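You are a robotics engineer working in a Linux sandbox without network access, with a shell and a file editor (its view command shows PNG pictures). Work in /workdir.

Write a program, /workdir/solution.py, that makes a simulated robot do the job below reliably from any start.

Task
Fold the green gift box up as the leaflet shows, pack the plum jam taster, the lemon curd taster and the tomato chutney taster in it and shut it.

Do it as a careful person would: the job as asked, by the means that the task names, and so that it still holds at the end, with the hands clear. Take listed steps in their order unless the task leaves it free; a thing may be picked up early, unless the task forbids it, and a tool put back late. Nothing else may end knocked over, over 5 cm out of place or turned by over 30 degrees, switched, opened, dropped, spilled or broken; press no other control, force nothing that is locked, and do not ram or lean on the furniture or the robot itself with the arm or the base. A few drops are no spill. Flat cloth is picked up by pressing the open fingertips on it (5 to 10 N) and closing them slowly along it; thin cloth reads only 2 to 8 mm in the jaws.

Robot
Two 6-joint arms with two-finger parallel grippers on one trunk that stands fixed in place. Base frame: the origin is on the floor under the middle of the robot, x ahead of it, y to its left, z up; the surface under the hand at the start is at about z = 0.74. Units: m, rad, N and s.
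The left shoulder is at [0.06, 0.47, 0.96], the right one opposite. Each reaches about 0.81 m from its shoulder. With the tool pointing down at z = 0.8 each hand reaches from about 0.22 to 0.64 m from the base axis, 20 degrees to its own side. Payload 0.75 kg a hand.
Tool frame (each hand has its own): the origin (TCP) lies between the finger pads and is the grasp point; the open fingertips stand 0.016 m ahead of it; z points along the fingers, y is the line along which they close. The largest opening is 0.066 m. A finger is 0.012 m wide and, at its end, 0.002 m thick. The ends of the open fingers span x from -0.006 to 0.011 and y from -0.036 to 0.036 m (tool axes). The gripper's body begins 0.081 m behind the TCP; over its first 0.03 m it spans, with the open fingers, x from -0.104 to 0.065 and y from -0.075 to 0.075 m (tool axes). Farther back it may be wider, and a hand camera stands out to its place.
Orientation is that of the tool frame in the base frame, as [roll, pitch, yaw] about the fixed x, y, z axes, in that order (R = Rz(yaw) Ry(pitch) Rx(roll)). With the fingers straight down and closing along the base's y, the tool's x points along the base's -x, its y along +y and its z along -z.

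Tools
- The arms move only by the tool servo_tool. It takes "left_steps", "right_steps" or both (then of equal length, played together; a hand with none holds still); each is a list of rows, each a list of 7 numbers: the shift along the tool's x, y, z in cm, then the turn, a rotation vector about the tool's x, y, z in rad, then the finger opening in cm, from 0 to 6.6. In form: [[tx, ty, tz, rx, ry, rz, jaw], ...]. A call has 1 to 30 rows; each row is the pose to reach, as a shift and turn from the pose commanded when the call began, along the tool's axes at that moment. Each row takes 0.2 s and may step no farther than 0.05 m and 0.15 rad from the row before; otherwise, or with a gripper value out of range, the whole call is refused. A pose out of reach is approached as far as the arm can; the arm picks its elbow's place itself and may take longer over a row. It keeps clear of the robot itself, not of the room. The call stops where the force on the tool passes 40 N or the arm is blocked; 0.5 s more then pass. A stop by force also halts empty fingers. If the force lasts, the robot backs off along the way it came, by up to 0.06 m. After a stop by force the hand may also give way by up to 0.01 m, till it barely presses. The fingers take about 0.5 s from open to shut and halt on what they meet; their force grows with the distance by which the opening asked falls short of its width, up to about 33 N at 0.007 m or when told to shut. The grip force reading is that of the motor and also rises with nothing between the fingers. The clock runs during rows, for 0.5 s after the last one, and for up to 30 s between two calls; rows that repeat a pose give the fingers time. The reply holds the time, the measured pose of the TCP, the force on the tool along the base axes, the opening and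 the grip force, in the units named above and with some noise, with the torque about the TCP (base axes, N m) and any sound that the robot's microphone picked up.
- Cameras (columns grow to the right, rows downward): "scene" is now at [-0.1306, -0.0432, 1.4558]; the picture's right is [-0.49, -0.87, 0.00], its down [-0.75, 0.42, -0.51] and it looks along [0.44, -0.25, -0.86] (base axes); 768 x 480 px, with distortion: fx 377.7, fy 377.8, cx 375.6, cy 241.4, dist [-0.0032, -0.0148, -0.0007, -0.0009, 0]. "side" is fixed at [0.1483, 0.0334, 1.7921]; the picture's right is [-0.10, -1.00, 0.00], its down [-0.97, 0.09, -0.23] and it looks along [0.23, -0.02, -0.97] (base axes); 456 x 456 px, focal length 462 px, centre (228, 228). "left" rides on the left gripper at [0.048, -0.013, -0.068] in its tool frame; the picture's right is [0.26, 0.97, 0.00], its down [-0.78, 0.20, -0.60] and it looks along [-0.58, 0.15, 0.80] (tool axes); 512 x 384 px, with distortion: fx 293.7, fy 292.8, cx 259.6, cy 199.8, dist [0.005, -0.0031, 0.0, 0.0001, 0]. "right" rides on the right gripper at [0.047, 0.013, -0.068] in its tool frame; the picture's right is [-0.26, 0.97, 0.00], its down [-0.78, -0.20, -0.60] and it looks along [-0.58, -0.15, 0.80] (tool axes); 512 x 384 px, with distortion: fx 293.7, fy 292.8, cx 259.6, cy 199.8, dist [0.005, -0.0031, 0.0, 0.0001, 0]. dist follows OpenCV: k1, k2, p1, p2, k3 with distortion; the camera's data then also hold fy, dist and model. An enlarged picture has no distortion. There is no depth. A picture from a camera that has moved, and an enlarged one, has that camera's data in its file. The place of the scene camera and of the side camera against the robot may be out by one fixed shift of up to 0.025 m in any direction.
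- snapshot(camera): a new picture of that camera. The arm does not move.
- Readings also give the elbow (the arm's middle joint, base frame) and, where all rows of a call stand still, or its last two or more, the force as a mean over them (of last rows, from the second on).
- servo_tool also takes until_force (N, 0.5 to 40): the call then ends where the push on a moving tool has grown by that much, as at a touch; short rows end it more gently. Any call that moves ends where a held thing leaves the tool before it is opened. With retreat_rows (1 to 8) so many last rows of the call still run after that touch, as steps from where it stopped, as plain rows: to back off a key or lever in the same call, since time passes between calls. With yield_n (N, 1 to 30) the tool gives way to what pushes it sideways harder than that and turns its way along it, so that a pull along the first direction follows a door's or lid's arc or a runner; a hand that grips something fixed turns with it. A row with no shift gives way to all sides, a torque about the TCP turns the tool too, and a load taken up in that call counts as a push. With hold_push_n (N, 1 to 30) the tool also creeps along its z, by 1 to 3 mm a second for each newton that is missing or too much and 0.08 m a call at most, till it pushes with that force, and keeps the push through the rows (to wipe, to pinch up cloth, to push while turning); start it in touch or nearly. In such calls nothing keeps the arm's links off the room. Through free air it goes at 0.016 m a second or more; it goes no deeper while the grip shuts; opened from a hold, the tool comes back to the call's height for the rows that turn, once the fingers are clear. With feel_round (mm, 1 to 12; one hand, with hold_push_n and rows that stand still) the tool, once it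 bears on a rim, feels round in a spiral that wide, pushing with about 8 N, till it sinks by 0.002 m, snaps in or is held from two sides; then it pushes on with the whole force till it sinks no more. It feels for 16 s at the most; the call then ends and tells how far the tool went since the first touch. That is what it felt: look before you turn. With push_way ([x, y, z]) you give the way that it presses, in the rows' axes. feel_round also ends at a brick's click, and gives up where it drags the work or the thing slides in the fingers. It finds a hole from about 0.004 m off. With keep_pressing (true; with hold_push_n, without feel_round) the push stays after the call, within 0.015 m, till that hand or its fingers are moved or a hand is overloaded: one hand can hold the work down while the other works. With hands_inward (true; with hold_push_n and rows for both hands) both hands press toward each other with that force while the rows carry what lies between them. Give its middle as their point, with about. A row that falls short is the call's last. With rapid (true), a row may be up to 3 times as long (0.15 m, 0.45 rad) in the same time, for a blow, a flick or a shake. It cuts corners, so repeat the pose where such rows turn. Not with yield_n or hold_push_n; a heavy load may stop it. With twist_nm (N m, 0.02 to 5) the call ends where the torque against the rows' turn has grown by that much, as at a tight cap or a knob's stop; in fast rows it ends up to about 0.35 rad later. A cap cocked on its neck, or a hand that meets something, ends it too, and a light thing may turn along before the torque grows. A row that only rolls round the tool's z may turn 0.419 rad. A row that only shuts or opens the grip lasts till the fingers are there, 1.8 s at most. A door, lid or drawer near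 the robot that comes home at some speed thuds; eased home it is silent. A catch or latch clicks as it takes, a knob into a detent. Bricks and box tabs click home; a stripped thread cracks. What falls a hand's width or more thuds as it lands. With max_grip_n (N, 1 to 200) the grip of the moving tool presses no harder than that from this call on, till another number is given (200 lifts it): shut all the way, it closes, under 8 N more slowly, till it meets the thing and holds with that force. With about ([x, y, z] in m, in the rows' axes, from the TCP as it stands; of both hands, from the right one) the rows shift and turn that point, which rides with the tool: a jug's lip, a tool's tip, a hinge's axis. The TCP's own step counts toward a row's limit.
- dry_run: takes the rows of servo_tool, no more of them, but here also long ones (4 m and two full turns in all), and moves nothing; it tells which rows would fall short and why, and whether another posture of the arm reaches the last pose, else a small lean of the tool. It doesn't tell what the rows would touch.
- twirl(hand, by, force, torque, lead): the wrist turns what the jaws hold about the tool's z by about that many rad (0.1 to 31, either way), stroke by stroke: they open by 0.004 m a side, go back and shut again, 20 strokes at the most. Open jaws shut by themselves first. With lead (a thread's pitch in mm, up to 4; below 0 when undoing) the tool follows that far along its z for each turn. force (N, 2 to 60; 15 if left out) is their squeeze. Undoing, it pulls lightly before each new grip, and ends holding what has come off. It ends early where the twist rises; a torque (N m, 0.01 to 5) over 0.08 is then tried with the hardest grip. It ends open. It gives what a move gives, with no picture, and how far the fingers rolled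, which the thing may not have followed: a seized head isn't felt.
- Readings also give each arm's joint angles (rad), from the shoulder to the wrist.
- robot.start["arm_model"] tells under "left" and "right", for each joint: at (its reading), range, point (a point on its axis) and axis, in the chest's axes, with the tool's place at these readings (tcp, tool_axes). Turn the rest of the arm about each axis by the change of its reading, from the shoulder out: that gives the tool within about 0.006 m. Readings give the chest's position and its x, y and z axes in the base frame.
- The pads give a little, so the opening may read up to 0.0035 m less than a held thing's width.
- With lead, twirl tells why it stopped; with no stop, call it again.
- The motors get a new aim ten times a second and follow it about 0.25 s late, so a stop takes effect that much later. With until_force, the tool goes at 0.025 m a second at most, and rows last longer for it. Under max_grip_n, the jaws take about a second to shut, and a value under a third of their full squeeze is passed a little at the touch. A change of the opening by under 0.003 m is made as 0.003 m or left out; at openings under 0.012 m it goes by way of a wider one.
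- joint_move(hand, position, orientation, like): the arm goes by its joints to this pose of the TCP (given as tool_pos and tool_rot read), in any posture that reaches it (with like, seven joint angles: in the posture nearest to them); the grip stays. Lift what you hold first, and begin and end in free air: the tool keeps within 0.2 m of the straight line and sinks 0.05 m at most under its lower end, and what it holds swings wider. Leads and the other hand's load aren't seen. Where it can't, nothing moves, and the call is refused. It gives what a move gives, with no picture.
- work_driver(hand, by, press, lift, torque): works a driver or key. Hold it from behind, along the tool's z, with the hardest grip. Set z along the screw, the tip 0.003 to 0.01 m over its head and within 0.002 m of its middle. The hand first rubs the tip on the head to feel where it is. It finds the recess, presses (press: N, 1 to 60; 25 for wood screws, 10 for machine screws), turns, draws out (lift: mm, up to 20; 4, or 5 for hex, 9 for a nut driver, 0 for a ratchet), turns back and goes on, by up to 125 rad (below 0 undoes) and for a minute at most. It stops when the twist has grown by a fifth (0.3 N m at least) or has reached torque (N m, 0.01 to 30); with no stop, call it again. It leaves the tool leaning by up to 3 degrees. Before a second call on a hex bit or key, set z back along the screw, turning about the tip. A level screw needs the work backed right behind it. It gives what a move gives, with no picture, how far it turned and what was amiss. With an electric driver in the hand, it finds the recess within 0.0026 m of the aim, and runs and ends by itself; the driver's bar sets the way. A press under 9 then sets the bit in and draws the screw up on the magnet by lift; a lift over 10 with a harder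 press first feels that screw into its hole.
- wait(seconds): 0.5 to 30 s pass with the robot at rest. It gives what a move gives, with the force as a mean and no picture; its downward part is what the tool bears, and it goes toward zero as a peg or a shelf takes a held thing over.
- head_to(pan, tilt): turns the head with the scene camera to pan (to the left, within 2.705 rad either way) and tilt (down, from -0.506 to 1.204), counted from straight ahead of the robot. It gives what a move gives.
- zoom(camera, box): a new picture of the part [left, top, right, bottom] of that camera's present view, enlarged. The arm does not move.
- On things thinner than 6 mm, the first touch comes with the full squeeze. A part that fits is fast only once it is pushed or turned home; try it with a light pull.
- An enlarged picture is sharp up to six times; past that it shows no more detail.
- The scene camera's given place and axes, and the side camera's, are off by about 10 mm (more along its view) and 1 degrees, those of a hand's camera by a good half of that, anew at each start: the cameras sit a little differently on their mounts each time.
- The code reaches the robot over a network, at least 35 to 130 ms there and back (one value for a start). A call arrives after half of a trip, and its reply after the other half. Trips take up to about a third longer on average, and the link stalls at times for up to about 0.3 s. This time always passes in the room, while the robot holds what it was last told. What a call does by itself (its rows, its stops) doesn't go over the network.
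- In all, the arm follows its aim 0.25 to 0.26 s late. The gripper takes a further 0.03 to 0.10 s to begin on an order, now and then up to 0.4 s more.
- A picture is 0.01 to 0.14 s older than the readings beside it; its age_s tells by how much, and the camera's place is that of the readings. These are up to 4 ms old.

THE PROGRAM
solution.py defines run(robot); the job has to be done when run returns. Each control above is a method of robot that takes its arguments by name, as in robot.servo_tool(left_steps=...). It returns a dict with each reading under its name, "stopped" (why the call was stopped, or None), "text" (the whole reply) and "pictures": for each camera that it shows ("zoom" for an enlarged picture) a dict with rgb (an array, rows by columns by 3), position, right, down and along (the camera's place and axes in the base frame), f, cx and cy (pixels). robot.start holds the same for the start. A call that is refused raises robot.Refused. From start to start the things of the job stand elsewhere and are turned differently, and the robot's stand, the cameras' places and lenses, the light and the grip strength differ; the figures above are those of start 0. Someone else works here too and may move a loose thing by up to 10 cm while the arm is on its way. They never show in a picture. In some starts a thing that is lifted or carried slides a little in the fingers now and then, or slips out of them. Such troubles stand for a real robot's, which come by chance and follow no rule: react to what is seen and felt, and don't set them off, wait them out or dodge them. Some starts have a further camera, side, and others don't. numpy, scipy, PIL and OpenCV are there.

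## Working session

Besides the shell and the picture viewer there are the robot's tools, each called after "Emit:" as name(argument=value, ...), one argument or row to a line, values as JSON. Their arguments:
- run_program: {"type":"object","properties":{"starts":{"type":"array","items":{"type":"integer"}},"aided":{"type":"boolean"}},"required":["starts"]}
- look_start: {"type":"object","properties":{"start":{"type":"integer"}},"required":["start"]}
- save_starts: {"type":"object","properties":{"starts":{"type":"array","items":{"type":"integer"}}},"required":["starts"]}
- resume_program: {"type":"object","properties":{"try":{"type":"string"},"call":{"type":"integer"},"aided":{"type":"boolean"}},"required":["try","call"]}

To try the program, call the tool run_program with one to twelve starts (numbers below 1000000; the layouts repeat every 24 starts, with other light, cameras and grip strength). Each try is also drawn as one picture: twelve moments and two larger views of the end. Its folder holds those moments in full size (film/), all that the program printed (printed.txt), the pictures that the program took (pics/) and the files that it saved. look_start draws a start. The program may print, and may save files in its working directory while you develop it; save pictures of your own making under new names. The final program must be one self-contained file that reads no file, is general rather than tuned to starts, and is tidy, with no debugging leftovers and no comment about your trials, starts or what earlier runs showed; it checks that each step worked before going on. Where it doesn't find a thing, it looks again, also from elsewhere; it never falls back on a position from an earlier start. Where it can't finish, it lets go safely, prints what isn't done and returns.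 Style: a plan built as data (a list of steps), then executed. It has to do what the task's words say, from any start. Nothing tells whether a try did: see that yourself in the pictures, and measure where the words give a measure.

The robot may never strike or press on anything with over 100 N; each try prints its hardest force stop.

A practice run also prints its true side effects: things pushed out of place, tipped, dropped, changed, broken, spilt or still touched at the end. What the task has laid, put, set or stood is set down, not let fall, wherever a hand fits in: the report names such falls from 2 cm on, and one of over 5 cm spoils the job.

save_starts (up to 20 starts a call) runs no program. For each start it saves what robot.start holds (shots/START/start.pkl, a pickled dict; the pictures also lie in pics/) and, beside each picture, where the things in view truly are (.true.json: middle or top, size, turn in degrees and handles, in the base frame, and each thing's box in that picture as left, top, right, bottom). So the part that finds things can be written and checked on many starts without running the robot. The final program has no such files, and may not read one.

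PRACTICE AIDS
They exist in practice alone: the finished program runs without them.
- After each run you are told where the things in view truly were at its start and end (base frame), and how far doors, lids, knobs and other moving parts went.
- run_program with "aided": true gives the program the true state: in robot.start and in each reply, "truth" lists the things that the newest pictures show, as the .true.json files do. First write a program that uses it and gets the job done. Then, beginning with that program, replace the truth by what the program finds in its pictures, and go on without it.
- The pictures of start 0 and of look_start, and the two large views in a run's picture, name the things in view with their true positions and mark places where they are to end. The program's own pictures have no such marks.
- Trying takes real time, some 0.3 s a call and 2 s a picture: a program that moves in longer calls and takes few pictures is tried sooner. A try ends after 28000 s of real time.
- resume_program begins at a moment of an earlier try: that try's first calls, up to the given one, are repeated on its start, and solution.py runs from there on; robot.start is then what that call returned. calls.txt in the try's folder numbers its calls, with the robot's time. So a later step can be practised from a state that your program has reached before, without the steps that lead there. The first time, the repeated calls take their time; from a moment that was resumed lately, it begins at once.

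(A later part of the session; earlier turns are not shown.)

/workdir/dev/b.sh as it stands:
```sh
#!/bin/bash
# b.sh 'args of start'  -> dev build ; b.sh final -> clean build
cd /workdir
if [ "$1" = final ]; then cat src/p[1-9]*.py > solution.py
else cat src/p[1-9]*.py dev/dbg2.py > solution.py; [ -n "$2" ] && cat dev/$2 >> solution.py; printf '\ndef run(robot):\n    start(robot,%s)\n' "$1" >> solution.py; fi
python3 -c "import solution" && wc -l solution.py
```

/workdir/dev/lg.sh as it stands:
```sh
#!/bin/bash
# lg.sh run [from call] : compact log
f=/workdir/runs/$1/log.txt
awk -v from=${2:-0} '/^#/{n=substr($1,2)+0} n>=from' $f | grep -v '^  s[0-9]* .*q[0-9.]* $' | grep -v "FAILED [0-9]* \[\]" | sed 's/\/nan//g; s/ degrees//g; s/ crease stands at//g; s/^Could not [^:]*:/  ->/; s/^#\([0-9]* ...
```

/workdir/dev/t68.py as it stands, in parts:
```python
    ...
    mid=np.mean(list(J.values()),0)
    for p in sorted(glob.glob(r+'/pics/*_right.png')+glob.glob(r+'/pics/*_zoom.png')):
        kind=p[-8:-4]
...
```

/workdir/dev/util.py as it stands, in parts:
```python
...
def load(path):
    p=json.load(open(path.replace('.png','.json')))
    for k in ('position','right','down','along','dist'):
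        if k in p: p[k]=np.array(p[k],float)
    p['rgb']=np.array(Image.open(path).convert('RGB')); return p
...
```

```bash
cd /workdir && cat dev/e61.py dev/e64.py | head -60; cat dev/tr.sh; dev/b.sh 'attempts=4'
```

```text
def graft(robot, ck=("109_start145", 507), place=(335, 120, 0), angles=None, stop="lift the rim of the left side wall", attempts=1):
    """Resume a plain run with the calibration of a traced run of the same start."""
    global STOP_AT
    QUIET[0]=True; STOP_AT=stop; plan=make_plan(); share(plan)
    job,text=load(*ck,robot,plan); _C[0]=job.rig.robot; _J[0]=job
    job.hold=job.station=None
    job.rig.note(job.rig.robot.wait(seconds=0.5))
    for h in HANDS: job.rig.swing(h,PARKED)
    job.expect(Box(flat_pose(*place),job.box.angles|(angles or {})))
    job.survey({k:job.box.angles[k] for k in ("right outer","right top","right inner","front","back")})
    k=[s.text for s in plan].index(text); plan=[Step('-',lambda job:0)]+plan[k:]
    try: undone=execute(job,plan,attempts)
    except Halt: undone=None
    QUIET[0]=False; print('UNDONE' if undone else 'DONE',job.rig.robot.n,job.rig.robot.t)
start=graft


def graft(robot, ck, stop="lift the rim of the left side wall", attempts=1):
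    global STOP_AT
    QUIET[0]=True; STOP_AT=stop; plan=make_plan(); share(plan)
    job,text=load(*ck,robot,plan); _C[0]=job.rig.robot; _J[0]=job
    k=[s.text for s in plan].index(text); plan=[Step('-',lambda job:0)]+plan[k:]
    try: undone=execute(job,plan,attempts)
    except Halt: undone=None
    QUIET[0]=False; print('UNDONE' if undone else 'DONE',job.rig.robot.n,job.rig.robot.t)
start=graft
#!/bin/bash
awk -v a=$2 -v b=$3 '$1>=a && $1<=b' /workdir/runs/$1/trace.txt | sed 's/^\([0-9]*\) \([a-z_]\{1,8\}\)[a-z_]*:[0-9]*/\1 \2/; s/ p0,0,0//g; s/-0\([, ]\)/0\1/g' | cut -c1-${4:-140}
2333 solution.py
```

Emit:
run_program(
  starts=[193,202,205,213],
  aided=true,
)

```text
start 193: the program ran to its end; ended at 1519 s after 1000 calls; force stops 0; side effects: none; picture: runs/126_start193/film.png
truly, at the start (base frame, m): green gift box middle [0.363, 0.147, 0.741], turned -58.0 degrees; plum jam taster middle [0.5, -0.157, 0.764], turned 157.0 degrees; green gift box inside top [0.367, 0.149, 0.743], turned -58.0 degrees; lemon curd taster middle [0.475, -0.215, 0.764], turned 157.0 degrees; tomato chutney taster middle [0.45, -0.273, 0.764], turned 157.0 degrees; taster tray middle [0.475, -0.215, 0.746], turned 157.0 degrees; green gift box front wall middle [0.288, 0.101, 0.741], turned to 0.0 degrees (shut 90.0, open 0.0); green gift box right front ear middle [0.349, 0.003, 0.741], turned to -0.0 degrees (shut 90.0, open 0.0); green gift box right inner wall middle [0.466, -0.021, 0.741], turned to 0.0 degrees (shut 90.0, open 0.0); green gift box left front ear middle [0.228, 0.199, 0.741], turned to -0.0 degrees (shut 90.0, open 0.0); green gift box right outer wall middle [0.429, 0.04, 0.741], turned to -0.0 degrees (shut 90.0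, open 0.0); green gift box right wall top middle [0.448, 0.009, 0.741], turned to 0.0 degrees (shut 90.0, open 0.0); green gift box left outer wall middle [0.297, 0.254, 0.741], turned to -0.0 degrees (shut 90.0, open 0.0); green gift box back wall middle [0.439, 0.194, 0.741], turned to -0.0 degrees (shut 90.0, open 0.0); green gift box left wall top middle [0.278, 0.285, 0.741], turned to 0.0 degrees (shut 90.0, open 0.0); green gift box right back ear middle [0.498, 0.095, 0.741], turned to 0.0 degrees (shut 90.0, open 0.0)
truly, at the end (base frame, m): green gift box middle [0.331, 0.105, 0.741], turned -88.0 degrees; plum jam taster middle [0.359, 0.11, 0.762], turned -153.0 degrees; green gift box inside top [0.335, 0.105, 0.743], turned -88.0 degrees; lemon curd taster middle [0.316, 0.136, 0.762], turned -152.0 degrees; tomato chutney taster middle [0.327, 0.074, 0.762], turned 169.0 degrees; green gift box left wall top middle [0.327, 0.195, 0.807], turned to 87.4 degrees (shut 90.0, open 0.0); green gift box left outer wall middle [0.327, 0.199, 0.774], turned to 89.6 degrees (shut 90.0, open 0.0); green gift box left back ear middle [0.358, 0.196, 0.772], turned to 89.7 degrees (shut 90.0, open 0.0); green gift box left inner wall middle [0.327, 0.192, 0.775], turned to 91.9 degrees (shut 90.0, open 0.0); green gift box left front ear middle [0.295, 0.194, 0.773], turned to 89.6 degrees (shut 90.0, open 0.0); green gift box left lid wing middle [0.328, 0.184, 0.781], turned to 97.9 degrees (shut 90.0, open 0.0)
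truly, parts that move: green gift box front wall turns from 90 (shut) to 0 (open) degrees: 0 at the start, 0 to 147.2 on the way, 89.4 at the end; green gift box right front ear turns from 90 (shut) to 0 (open) degrees: -0 at the start, -28.2 to 158.1 on the way, 89.5 at the end; green gift box right inner wall turns from 90 (shut) to 0 (open) degrees: 0 at the start, 0 to 109.5 on the way, 86.1 at the end; green gift box left front ear turns from 90 (shut) to 0 (open) degrees: -0 at the start, -28.7 to 172 on the way, 89.6 at the end; green gift box right outer wall turns from 90 (shut) to 0 (open) degrees: -0 at the start, -0 to 90.9 on the way, 89.6 at the end; green gift box right wall top turns from 90 (shut) to 0 (open) degrees: 0 at the start, 0 to 98.7 on the way, 93.3 at the end; green gift box left outer wall turns from 90 (shut) to 0 (open) degrees: -0 at the start, -0 to 90.5 on the way, 89.6 at the end; green gift box back wall turns from 90 (shut) to 0 (open) degrees: -0 at the start, -0 to 132.1 on the way, 90.9 at the end
DONE 1000 1519.0

start 202: the program ran to its end; ended at 1235 s after 889 calls; force stops 0; side effects: none; picture: runs/126_start202/film.png
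truly, at the start (base frame, m): green gift box middle [0.32, 0.215, 0.741], turned -61.0 degrees; plum jam taster middle [0.262, -0.201, 0.764], turned -23.0 degrees; green gift box inside top [0.324, 0.217, 0.743], turned -61.0 degrees; lemon curd taster middle [0.287, -0.143, 0.764], turned -23.0 degrees; tomato chutney taster middle [0.312, -0.086, 0.764], turned -23.0 degrees; green gift box back wall middle [0.398, 0.258, 0.741], turned to -0.0 degrees (shut 90.0, open 0.0); green gift box right back ear middle [0.453, 0.157, 0.741], turned to 0.0 degrees (shut 90.0, open 0.0); green gift box right outer wall middle [0.381, 0.105, 0.741], turned to -0.0 degrees (shut 90.0, open 0.0); green gift box front wall middle [0.243, 0.172, 0.741], turned to 0.0 degrees (shut 90.0, open 0.0); green gift box left back ear middle [0.341, 0.358, 0.741], turned to 0.0 degrees (shut 90.0, open 0.0); green gift box lid middle [0.475, 0.301, 0.741], turned to -0.0 degrees (shut 90.0, open 0.0); green gift box right wall top middle [0.399, 0.074, 0.741], turned to 0.0 degrees (shut 90.0, open 0.0); green gift box left outer wall middle [0.259, 0.325, 0.741], turned to -0.0 degrees (shut 90.0, open 0.0); green gift box right front ear middle [0.299, 0.072, 0.741], turned to -0.0 degrees (shut 90.0, open 0.0); green gift box right lid wing middle [0.526, 0.208, 0.741], turned to 0.0 degrees (shut 90.0, open 0.0); green gift box left front ear middle [0.188, 0.273, 0.741], turned to -0.0 degrees (shut 90.0, open 0.0)
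truly, at the end (base frame, m): green gift box middle [0.347, 0.106, 0.741], turned -50.0 degrees; plum jam taster middle [0.365, 0.119, 0.762], turned 113.0 degrees; green gift box inside top [0.35, 0.108, 0.743], turned -50.0 degrees; lemon curd taster middle [0.314, 0.119, 0.762], turned 71.0 degrees; tomato chutney taster middle [0.299, -0.077, 0.767], turned -64.0 degrees; green gift box left lid wing middle [0.323, 0.224, 0.862], turned to 1.2 degrees (shut 90.0, open 0.0); green gift box tuck flap middle [0.392, 0.143, 0.945], turned to -0.0 degrees (shut 90.0, open 0.0); green gift box left wall top middle [0.29, 0.175, 0.806], turned to 90.9 degrees (shut 90.0, open 0.0); green gift box lid middle [0.392, 0.143, 0.861], turned to 0.1 degrees (shut 90.0, open 0.0); green gift box left back ear middle [0.314, 0.195, 0.773], turned to 89.5 degrees (shut 90.0, open 0.0); green gift box left outer wall middle [0.288, 0.178, 0.774], turned to 89.6 degrees (shut 90.0, open 0.0); green gift box left inner wall middle [0.292, 0.172, 0.774], turned to 88.5 degrees (shut 90.0, open 0.0)
truly, parts that move: green gift box back wall turns from 90 (shut) to 0 (open) degrees: -0 at the start, -0 to 132.3 on the way, 89.4 at the end; green gift box right back ear turns from 90 (shut) to 0 (open) degrees: 0 at the start, 0 to 142.8 on the way, 89.5 at the end; green gift box right outer wall turns from 90 (shut) to 0 (open) degrees: -0 at the start, -0 to 91.1 on the way, 89.6 at the end; green gift box front wall turns from 90 (shut) to 0 (open) degrees: 0 at the start, 0 to 147.5 on the way, 89.4 at the end; green gift box left back ear turns from 90 (shut) to 0 (open) degrees: 0 at the start, -2 to 155.3 on the way, 89.5 at the end; green gift box lid turns from 90 (shut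) to 0 (open) degrees: -0 at the start, -2.1 to 4.4 on the way, 0.1 at the end; green gift box right wall top turns from 90 (shut) to 0 (open) degrees: 0 at the start, 0 to 95.1 on the way, 90.7 at the end; green gift box left outer wall turns from 90 (shut) to 0 (open) degrees: -0 at the start, -0 to 90.5 on the way, 89.6 at the end
UNDONE 889 1235.0 pack the tomato chutney

start 205: the program ran to its end; ended at 1505 s after 1001 calls; force stops 0; side effects: none; picture: runs/126_start205/film.png
truly, at the start (base frame, m): green gift box middle [0.348, 0.19, 0.741], turned -106.0 degrees; plum jam taster middle [0.263, -0.189, 0.764], turned -61.0 degrees; green gift box inside top [0.352, 0.189, 0.743], turned -106.0 degrees; lemon curd taster middle [0.318, -0.158, 0.764], turned -61.0 degrees; tomato chutney taster middle [0.372, -0.127, 0.764], turned -61.0 degrees; taster tray middle [0.318, -0.158, 0.746], turned -61.0 degrees; green gift box back wall middle [0.434, 0.165, 0.741], turned to -0.0 degrees (shut 90.0, open 0.0); green gift box left outer wall middle [0.384, 0.311, 0.741], turned to -0.0 degrees (shut 90.0, open 0.0); green gift box left back ear middle [0.465, 0.276, 0.741], turned to 0.0 degrees (shut 90.0, open 0.0); green gift box front wall middle [0.263, 0.215, 0.741], turned to 0.0 degrees (shut 90.0, open 0.0); green gift box left wall top middle [0.394, 0.345, 0.741], turned to 0.0 degrees (shut 90.0, open 0.0); green gift box left front ear middle [0.297, 0.325, 0.741], turned to -0.0 degrees (shut 90.0, open 0.0); green gift box right inner wall middle [0.293, 0.001, 0.741], turned to 0.0 degrees (shut 90.0, open 0.0); green gift box left inner wall middle [0.404, 0.379, 0.741], turned to 0.0 degrees (shut 90.0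, open 0.0); green gift box lid middle [0.517, 0.14, 0.741], turned to -0.0 degrees (shut 90.0, open 0.0); green gift box left lid wing middle [0.548, 0.242, 0.741], turned to 0.0 degrees (shut 90.0, open 0.0)
truly, at the end (base frame, m): green gift box middle [0.335, 0.098, 0.741], turned -89.0 degrees; plum jam taster middle [0.364, 0.103, 0.762], turned 70.0 degrees; green gift box inside top [0.339, 0.098, 0.743], turned -89.0 degrees; lemon curd taster middle [0.323, 0.128, 0.762], turned -87.0 degrees; tomato chutney taster middle [0.343, 0.066, 0.762], turned -65.0 degrees; green gift box left wall top middle [0.334, 0.188, 0.807], turned to 87.2 degrees (shut 90.0, open 0.0); green gift box left outer wall middle [0.333, 0.191, 0.774], turned to 89.6 degrees (shut 90.0, open 0.0); green gift box left front ear middle [0.302, 0.187, 0.773], turned to 89.5 degrees (shut 90.0, open 0.0); green gift box left inner wall middle [0.334, 0.184, 0.775], turned to 92.2 degrees (shut 90.0, open 0.0); green gift box left back ear middle [0.364, 0.188, 0.772], turned to 89.5 degrees (shut 90.0, open 0.0); green gift box left lid wing middle [0.334, 0.177, 0.781], turned to 96.8 degrees (shut 90.0, open 0.0)
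truly, parts that move: green gift box back wall turns from 90 (shut) to 0 (open) degrees: -0 at the start, -0 to 132.2 on the way, 91 at the end; green gift box left outer wall turns from 90 (shut) to 0 (open) degrees: -0 at the start, -0 to 90.8 on the way, 89.6 at the end; green gift box left back ear turns from 90 (shut) to 0 (open) degrees: 0 at the start, -2.7 to 155 on the way, 89.5 at the end; green gift box front wall turns from 90 (shut) to 0 (open) degrees: 0 at the start, 0 to 147.3 on the way, 89.3 at the end; green gift box left wall top turns from 90 (shut) to 0 (open) degrees: 0 at the start, 0 to 99.4 on the way, 87.2 at the end; green gift box left front ear turns from 90 (shut) to 0 (open) degrees: -0 at the start, -29.1 to 159.1 on the way, 89.5 at the end; green gift box right inner wall turns from 90 (shut) to 0 (open) degrees: 0 at the start, -0.1 to 109.9 on the way, 85.7 at the end; green gift box left inner wall turns from 90 (shut) to 0 (open) degrees: 0 at the start, -0.1 to 107.2 on the way, 92.2 at the end
DONE 1001 1504.4

start 213: the program ran to its end; ended at 1514 s after 1036 calls; force stops 0; side effects: none; picture: runs/126_start213/film.png
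truly, at the start (base frame, m): green gift box middle [0.374, 0.273, 0.741], turned -106.0 degrees; plum jam taster middle [0.426, -0.208, 0.764], turned 3.0 degrees; green gift box inside top [0.378, 0.272, 0.743], turned -106.0 degrees; lemon curd taster middle [0.423, -0.145, 0.764], turned 3.0 degrees; tomato chutney taster middle [0.42, -0.082, 0.764], turned 3.0 degrees; green gift box right outer wall middle [0.339, 0.152, 0.741], turned to -0.0 degrees (shut 90.0, open 0.0); taster tray middle [0.423, -0.145, 0.746], turned 3.0 degrees; green gift box right back ear middle [0.426, 0.138, 0.741], turned to 0.0 degrees (shut 90.0, open 0.0); green gift box right wall top middle [0.328, 0.118, 0.741], turned to 0.0 degrees (shut 90.0, open 0.0); green gift box right front ear middle [0.258, 0.187, 0.741], turned to -0.0 degrees (shut 90.0, open 0.0); green gift box back wall middle [0.46, 0.248, 0.741], turned to -0.0 degrees (shut 90.0, open 0.0); green gift box front wall middle [0.289, 0.298, 0.741], turned to 0.0 degrees (shut 90.0, open 0.0); green gift box right inner wall middle [0.319, 0.084, 0.741], turned to 0.0 degrees (shut 90.0, open 0.0); green gift box right lid wing middle [0.514, 0.121, 0.741], turned to 0.0 degrees (shut 90.0, open 0.0); green gift box lid middle [0.543, 0.223, 0.741], turned to -0.0 degrees (shut 90.0, open 0.0); green gift box left outer wall middle [0.409, 0.394, 0.741], turned to -0.0 degrees (shut 90.0, open 0.0)
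truly, at the end (base frame, m): green gift box middle [0.338, 0.098, 0.741], turned -89.0 degrees; plum jam taster middle [0.364, 0.101, 0.762], turned -20.0 degrees; green gift box inside top [0.342, 0.098, 0.743], turned -89.0 degrees; lemon curd taster middle [0.323, 0.129, 0.762], turned -17.0 degrees; tomato chutney taster middle [0.328, 0.067, 0.762], turned -10.0 degrees; green gift box left wall top middle [0.337, 0.188, 0.807], turned to 83.1 degrees (shut 90.0, open 0.0); green gift box left outer wall middle [0.337, 0.191, 0.774], turned to 89.6 degrees (shut 90.0, open 0.0); green gift box left front ear middle [0.305, 0.187, 0.773], turned to 89.6 degrees (shut 90.0, open 0.0); green gift box left inner wall middle [0.337, 0.184, 0.775], turned to 96.2 degrees (shut 90.0, open 0.0); green gift box left back ear middle [0.368, 0.189, 0.772], turned to 89.5 degrees (shut 90.0, open 0.0); green gift box left lid wing middle [0.338, 0.176, 0.782], turned to 98.7 degrees (shut 90.0, open 0.0)
truly, parts that move: green gift box right outer wall turns from 90 (shut) to 0 (open) degrees: -0 at the start, -0 to 90.9 on the way, 89.6 at the end; green gift box right back ear turns from 90 (shut) to 0 (open) degrees: 0 at the start, 0 to 148.8 on the way, 89.5 at the end; green gift box right wall top turns from 90 (shut) to 0 (open) degrees: 0 at the start, 0 to 99.1 on the way, 93.6 at the end; green gift box right front ear turns from 90 (shut) to 0 (open) degrees: -0 at the start, -28 to 158.7 on the way, 89.5 at the end; green gift box back wall turns from 90 (shut) to 0 (open) degrees: -0 at the start, -0 to 131.3 on the way, 91.1 at the end; green gift box front wall turns from 90 (shut) to 0 (open) degrees: 0 at the start, 0 to 147.1 on the way, 89.3 at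 the end; green gift box right inner wall turns from 90 (shut) to 0 (open) degrees: 0 at the start, -0.2 to 109.8 on the way, 85.8 at the end; green gift box right lid wing turns from 90 (shut) to 0 (open) degrees: 0 at the start, -1.3 to 166.6 on the way, 99.1 at the end
DONE 1036 1513.8
```

```bash
cd /workdir && dev/lg.sh 126_start202 | tail -42; for s in 193 205 213; do echo == $s; dev/lg.sh 126_start$s | grep -E -B1 -e '->|STOP.*[^d]$'; done
```

```text
#304 fold left back ear in
  s328 err[-4 -1]-0 q0.42 lbe=89/87 rfe=-4/-14 rlw=-11/-0
#328 fold right front ear in
  station shift [0. 0.] 8
  s335 err[-3 -1]-0 q0.42 rfe=-2/-14 rlw=-10/-0
  s353 err[-3 -1]0 q0.56 rfe=-2/-14 rlw=-10/-0
  s361 err[-4 -1]-0 q0.57 rfe=-5/-14
  s403 err[-4 -1]-0 q0.60 rfe=93/92
#403 fold right back ear in
  s442 err[-3  0]-0 q0.57 rbe=78/77
#442 lift rim of right side wall
  s469 err[-3 -1]-1 q0.56 riw=5 rwt=8 row=1
#469 raise right side wall
  s499 err[-3  0]-1 q0.51 row=48/46
#499 roll right side wall in
  STOP 572 row 3 (right hand): slid
  STOP 576 row 3 (right hand): slid
  HEARD 584 click, click
  s595 err[-2  1]0 q0.58 rwt=90/91 row=90 riw=90
#595 lift rim of left side wall
  s627 err[-4 -1]-0 q0.59 liw=11 lwt=5 low=1
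#627 raise left side wall
  s641 err[-3 -1]-0 q0.56 low=46
#641 roll left side wall in
  HEARD 683 click, click
  s696 err[-3 -1]-1 q0.53 liw=90/88 low=90/90 lwt=90
#696 pack plum jam
  jars {'l': [-3, 2]} {'p': [22, -2, 22]}
#754 pack lemon curd
  jars {} {'p': [22, -2, 22], 'l': [-17, 31, 22]}
#781 pack tomato chutney
  FAILED 799 ['pack_jar:2046', 'seek_jar:1979']
  -> tomato chutney is not in sight.
#805 pack tomato chutney (try 2)
  FAILED 827 ['pack_jar:2046', 'seek_jar:1979']
  -> tomato chutney is not in sight.
#833 pack tomato chutney (try 3)
  FAILED 855 ['pack_jar:2046', 'seek_jar:1979']
  -> tomato chutney is not in sight.
#861 pack tomato chutney (try 4)
  FAILED 883 ['pack_jar:2046', 'seek_jar:1979']
  -> tomato chutney is not in sight.
== 193
== 205
== 213
```

```bash
cd /workdir && dev/lg.sh 126_start202 | grep -n "jars"; grep -E " t\[" runs/126_start202/trace.txt | cut -c1-170 | head; ls runs/126_start202/pics | grep png | tr '\n' ' ' | cut -c1-2500; grep -n "def find_jar" -B32 -A50 src/p5_find.py
```

```text
4:  jars {'p': [-2, 3], 'l': [-2, 3], 't': [-2, 3]} {}
8:  jars {'p': [-2, 3], 'l': [-2, 2], 't': [-3, 3]} {}
48:  jars {'l': [-3, 2]} {'p': [22, -2, 22]}
50:  jars {} {'p': [22, -2, 22], 'l': [-17, 31, 22]}
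726 carry_jar:2024 R[-404,-444,308] m138.5,261.5,-195.4 p0,0,0 F-3,-1,-1 w6 box2,-2,1,0 p[-262,-181,24] l[-206,-152,24] t[-154,-109,27]t90
727 grasp_jar:1990 R[-260,-181,97] m0.8,-0.6,-0.3 p0,0,0 F-0,-0,1 w58 box2,-2,1,0 t[-154,-109,27]t90
728 grasp_jar:1991 R[-260,-181,97] m0.3,-0.1,-0.8 p0,0,0 F2,1,-1 w58 box2,-2,1,0 t[-154,-109,27]t90
730 grasp_jar:1990 R[-260,-183,62] m0.9,-0.4,0.4 p0,0,0 F1,-0,1 w58 box2,-2,1,0 t[-154,-109,27]t90
731 grasp_jar:1991 R[-260,-183,62] m-0.1,-0.8,0.4 p0,0,0 F-1,1,1 w58 box2,-2,1,0 t[-154,-109,27]t90
733 grasp_jar:1996 R[-260,-183,27] m-1.2,0.3,-0.4 p0,0,0 F0,1,0 w58 box2,-2,1,0 t[-154,-109,27]t90
734 grasp_jar:1997 R[-260,-183,27] m1.3,0.8,-0.1 p0,0,0 F-2,-2,1 w58 box2,-2,1,0 t[-154,-109,27]t90
735 grasp_jar:1997 R[-260,-183,27] m1.6,0.5,1.2 p0,0,0 F3,1,-2 w58 box2,-2,1,0 t[-154,-109,27]t90
736 grasp_jar:1997 R[-260,-183,27] m0.1,0.1,0.6 p0,0,0 F-0,-1,2 w58 box2,-2,1,0 t[-154,-109,27]t90
737 grasp_jar:1998 R[-260,-183,27] m-0.1,-0.4,-0.0 p0,0,0 F2,1,4 w41 box2,-2,1,0 t[-154,-109,27]t90
000_left.png 000_right.png 000_scene.png 000_side.png 005_scene.png 007_scene.png 008_zoom.png 009_zoom.png 012_left.png 016_left.png 019_left.png 023_left.png 026_left.png 031_right.png 035_right.png 039_right.png 042_right.png 046_right.png 049_zoom.png 051_scene.png 052_zoom.png 053_zoom.png 058_zoom.png 088_zoom.png 092_zoom.png 116_zoom.png 117_zoom.png 118_zoom.png 122_left.png 125_left.png 129_left.png 132_left.png 136_left.png 141_right.png 144_right.png 147_right.png 151_right.png 154_right.png 158_zoom.png 159_scene.png 160_zoom.png 163_zoom.png 174_zoom.png 200_zoom.png 235_zoom.png 236_zoom.png 239_zoom.png 248_zoom.png 252_zoom.png 257_zoom.png 282_zoom.png 297_zoom.png 319_zoom.png 348_zoom.png 373_zoom.png 378_zoom.png 379_zoom.png 381_zoom.png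 397_zoom.png 399_zoom.png 408_zoom.png 451_zoom.png 492_zoom.png 521_zoom.png 552_zoom.png 555_zoom.png 556_zoom.png 557_zoom.png 558_zoom.png 559_zoom.png 561_zoom.png 578_zoom.png 581_zoom.png 592_zoom.png 650_zoom.png 655_zoom.png 664_zoom.png 684_zoom.png 698_zoom.png 755_zoom.png 759_zoom.png 760_zoom.png 761_zoom.png 762_zoom.png 763_zoom.png 765_zoom.png 779_zoom.png 780_zoom.png 781_zoom.png 782_zoom.png 783_zoom.png 784_zoom.png 788_right.png 791_right.png 800_zoom.png 812_right.png 815_zoom.png 816_zoom.png 817_zoom.png 818_zoom.png 819_zoom.png 822_right.png 824_right.png 829_zoom.png 839_right.png 842_zoom.png 843_zoom.png 844_zoom.png 845_zoom.png 846_zoom.png 848_right.png 850_right.png 852_right.png 857_right.png 860_right.png 866_zoom.png 867_zoom.png 868_zoom.png 869_zoom.png 870_zoom.png 871_zoom.png 872_zoom.png 873_zoom.png 874_zoom.png 875_zoom.png 877_right.png 879_right.png 881_right.png 885_right.png 888_right.png 894_zoom.png 895_zoom.png 896_zoom.png 897_zoom.png 898_zoom.png 899_zoom.png 900_zoom.png 901_zoom.png 902_zoom.png 903_zoom.png 905_right.png 907_right.png 909_right.png 913_right.png 916_right.png 922_zoom.png 923_zoom.png 924_zoom.png 925_zoom.png 926_zoom.png 927_zoom.png 928_zoom.png 929_zoom.png 930_zoom.png 931_zoom.png 933_right.png 935_right.png 937_right.png 942_right.png 945_right.png 951_zoom.png 
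214-                return np.sum((view.project(middle + lift * across) - found) * normal, 1)[good] / 3
215-
216-            x, _ = solve_robust(residual, x, prior, reach / 9, 2)
217-        unhidden = shown & (map_coordinates(self.clear, at.T[::-1], order=0) > 0)
218-        return model(x), np.sum(np.abs(residual(x)) < 0.5) / (np.sum(unhidden | good) + 10)
219-
220-    def fit(self, box, doubtful):
221-        for steps in ((32, 16, 8, 4, 2), (2, 1)):
222-            box = self.slide(box, steps)
223-            for name in doubtful:
224-                box = self.scan(box, name)
225-        return self.refine(box)
226-
227-
228-def lid_lies_flush(view, box):
229-    """Does the lid's face run evenly up to the front wall's cut edge? A raised lid shows its fold behind that."""
230-    u, v = np.meshgrid(np.arange(-76, 45, 0.5), np.r_[-75:-59, 60:76])
231-    strips = carry(box.pose, np.stack([u, v, np.full_like(u, 66)], -1)).reshape(2, 16, -1, 3)
232-    pixels = np.moveaxis(view.project(strips), -1, 0)[::-1]
233-    green = map_coordinates(view.green, pixels, order=1).mean(1)[:, :68]
234-    shade = np.median(map_coordinates(np.log(view.bright + 10), pixels, order=1), 1)
235-    behind = np.array([own[edge:edge + 160] for own, edge in zip(shade, green.argmin(1))])
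236-    steps = cv2.dilate(np.abs(behind[:, 4:] - behind[:, :-4]), np.ones((1, 5), np.uint8)).min(0)
237-    distance = np.arange(len(steps)) / 2
238-    return np.all(green.min(1) < 0) and np.all((distance < 5) | (steps < np.interp(distance, (5, 8), (0.35, 0.1))))
239-
240-
241-SHADES = np.float32([(1 / 3, 1 / 3, 1 / 3), (0.5, 0, -0.5), (0.5, -1, 0.5)])  # brightness, warmth, redness
242-# Each label's warmth beyond that of its lid, and its redness.
243-LABELS = {"plum jam": (-0.17, 0.33), "lemon curd": (0.1, -0.3), "tomato chutney": (0.2, 0.3)}
244-
245-
246:def find_jar(view, name, low, high, foot):
247-    """Where between low and high the jar stands on the level foot, or None. Its lid shows as two circles
248-    round a label of its own hue."""
249-    def smear(image, kernel):
250-        return cv2.filter2D(np.float32(image), -1, np.float32(kernel), borderType=cv2.BORDER_CONSTANT)
251-
252-    chart = Chart(view, foot + JAR_HEIGHT, np.subtract(low, 25), np.add(high, 25), 1.0)
253-    shades = np.log(chart.sample(view.smooth) + 15) @ SHADES.T
254-    slopes = (cv2.Sobel(shades, -1, 1, 0) + 1j * cv2.Sobel(shades, -1, 0, 1)) * (1, 1, 2)
255-    grain = np.sum(slopes ** 2, -1) / (np.sum(np.abs(slopes) ** 2, -1) + 0.16 ** 2)
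256-    y, x = np.mgrid[-25:26, -25:26]
257-    radius, roundness = np.hypot(x, y), []
258-    for size in (0.92, 1, 1.08):
259-        rings = 1.5 * (np.abs(radius / size - 14) < 1.5) + (np.abs(radius / size - 20.7) < 1.7)
260-        pattern = rings * np.exp(2j * np.arctan2(y, x)) / rings.sum()
261-        roundness.append(smear(grain.real, pattern.real) + smear(grain.imag, pattern.imag))
262-    roundness = np.max(roundness, 0)
263-    label, lid = (band / band.sum() for band in (np.abs(radius - 10) < 2.3, np.abs(radius - 17.5) < 1.5))
264-    hue = np.dstack([smear(shades[..., 1], label - lid), smear(shades[..., 2], label)])
265-    gaps = {key: norm((hue - own) / (0.25, 0.35), axis=-1) for key, own in LABELS.items()}
266-    likest = (gaps[name] <= np.min(list(gaps.values()), 0)) & (gaps[name] < 1.1)
267-    score = roundness * (likest & (roundness == cv2.dilate(roundness, np.ones((41, 41), np.uint8))))
268-    if score.max() < 0.58:
269-        return None
270-    near = norm(chart.points - chart.points.reshape(-1, 3)[score.argmax()], axis=-1) < 4
271-    peak = np.maximum(roundness[near] - 0.85 * score.max(), 0)
272-    return peak @ chart.points[near] / peak.sum() - (0, 0, JAR_HEIGHT)
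```

View /workdir/runs/126_start202/film.png

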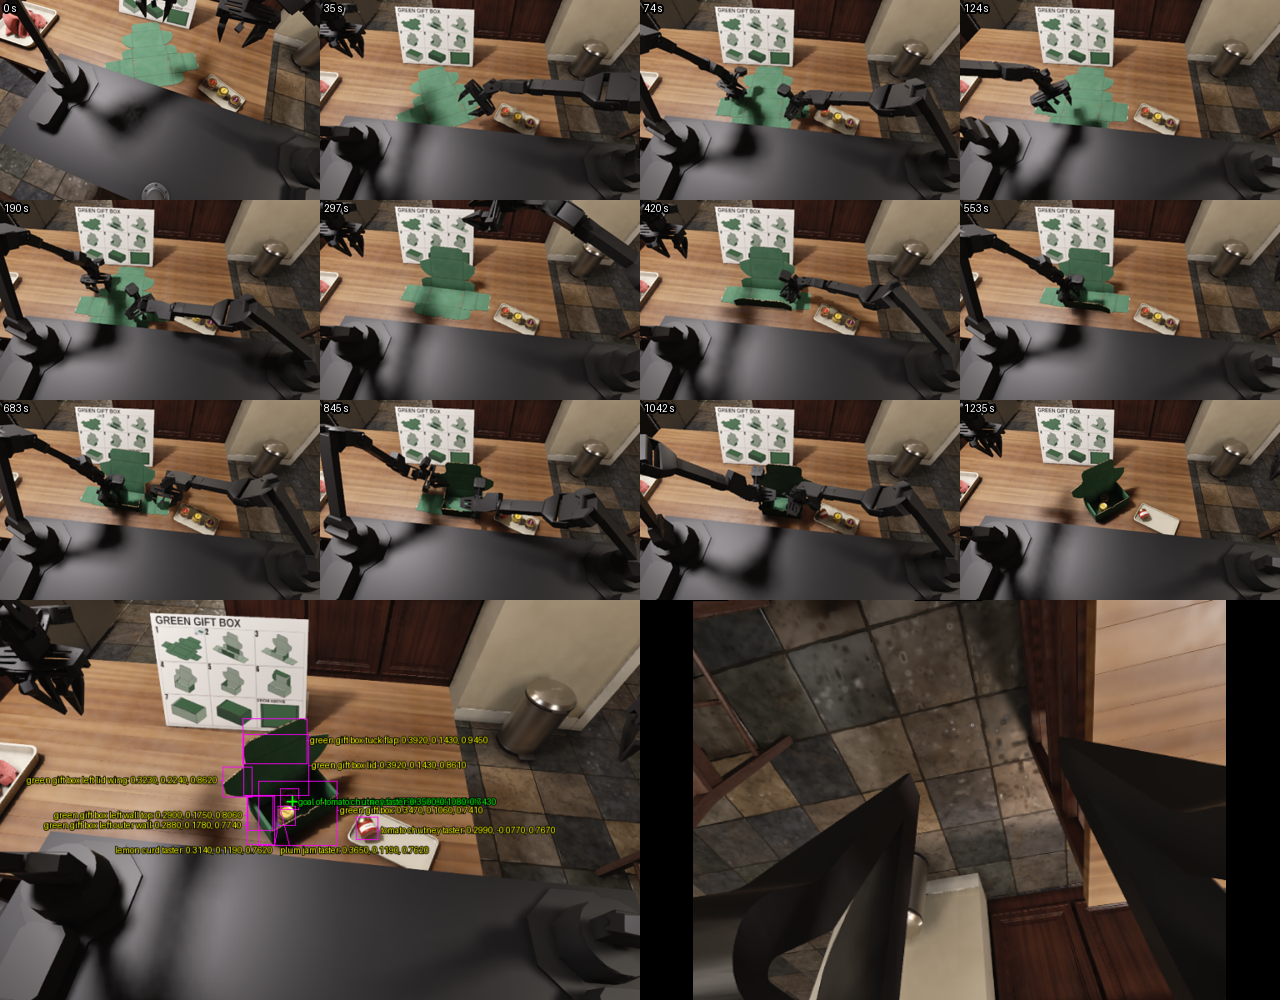

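```bash
cd /workdir && cat > dev/t75.py <<'E'
import glob,cv2,numpy as np,re,sys,json
d='/workdir/runs/'+sys.argv[1]; P=np.array(eval(sys.argv[2])); a,b=int(sys.argv[3]),int(sys.argv[4]); W=float(sys.argv[5])
num=lambda p:int(re.findall(r'\d+',p.split('/')[-1])[0]); tiles=[]
for f in sorted(glob.glob(d+'/pics/*_zoom.png'),key=num):
    if not a<=num(f)<=b: continue
    j=json.load(open(f[:-4]+'.json')); im=cv2.imread(f); p=P-j['position']
    z=p@j['along']; c=(j['cx']+j['f']*(p@j['right'])/z, j['cy']+j['f']*(p@j['down'])/z); s=j['f']/z*W/200
    if not(0<c[0]<im.shape[1] and 0<c[1]<im.shape[0]): continue
    im=cv2.warpAffine(im,np.float32([[s,0,c[0]-100*s],[0,s,c[1]-75*s]]),(200,150),flags=cv2.WARP_INVERSE_MAP|cv2.INTER_AREA)
    t=np.clip(255*(im/255.)**0.6,0,255).astype(np.uint8); cv2.putText(t,str(num(f)),(5,20),0,0.6,(0,0,255),2); tiles.append(t)
while len(tiles)%6: tiles.append(0*tiles[0])
cv2.imwrite('/workdir/dev/t.png',np.vstack([np.hstack(tiles[i:i+6]) for i in range(0,len(tiles),6)]))
E
python3 dev/t75.py 126_start202 '[0.312,-0.086,0.77]' 378 781 0.25; dev/lg.sh 126_start202 | grep HEARD
```

```text
  HEARD 584 click, click
  HEARD 683 click, click
```

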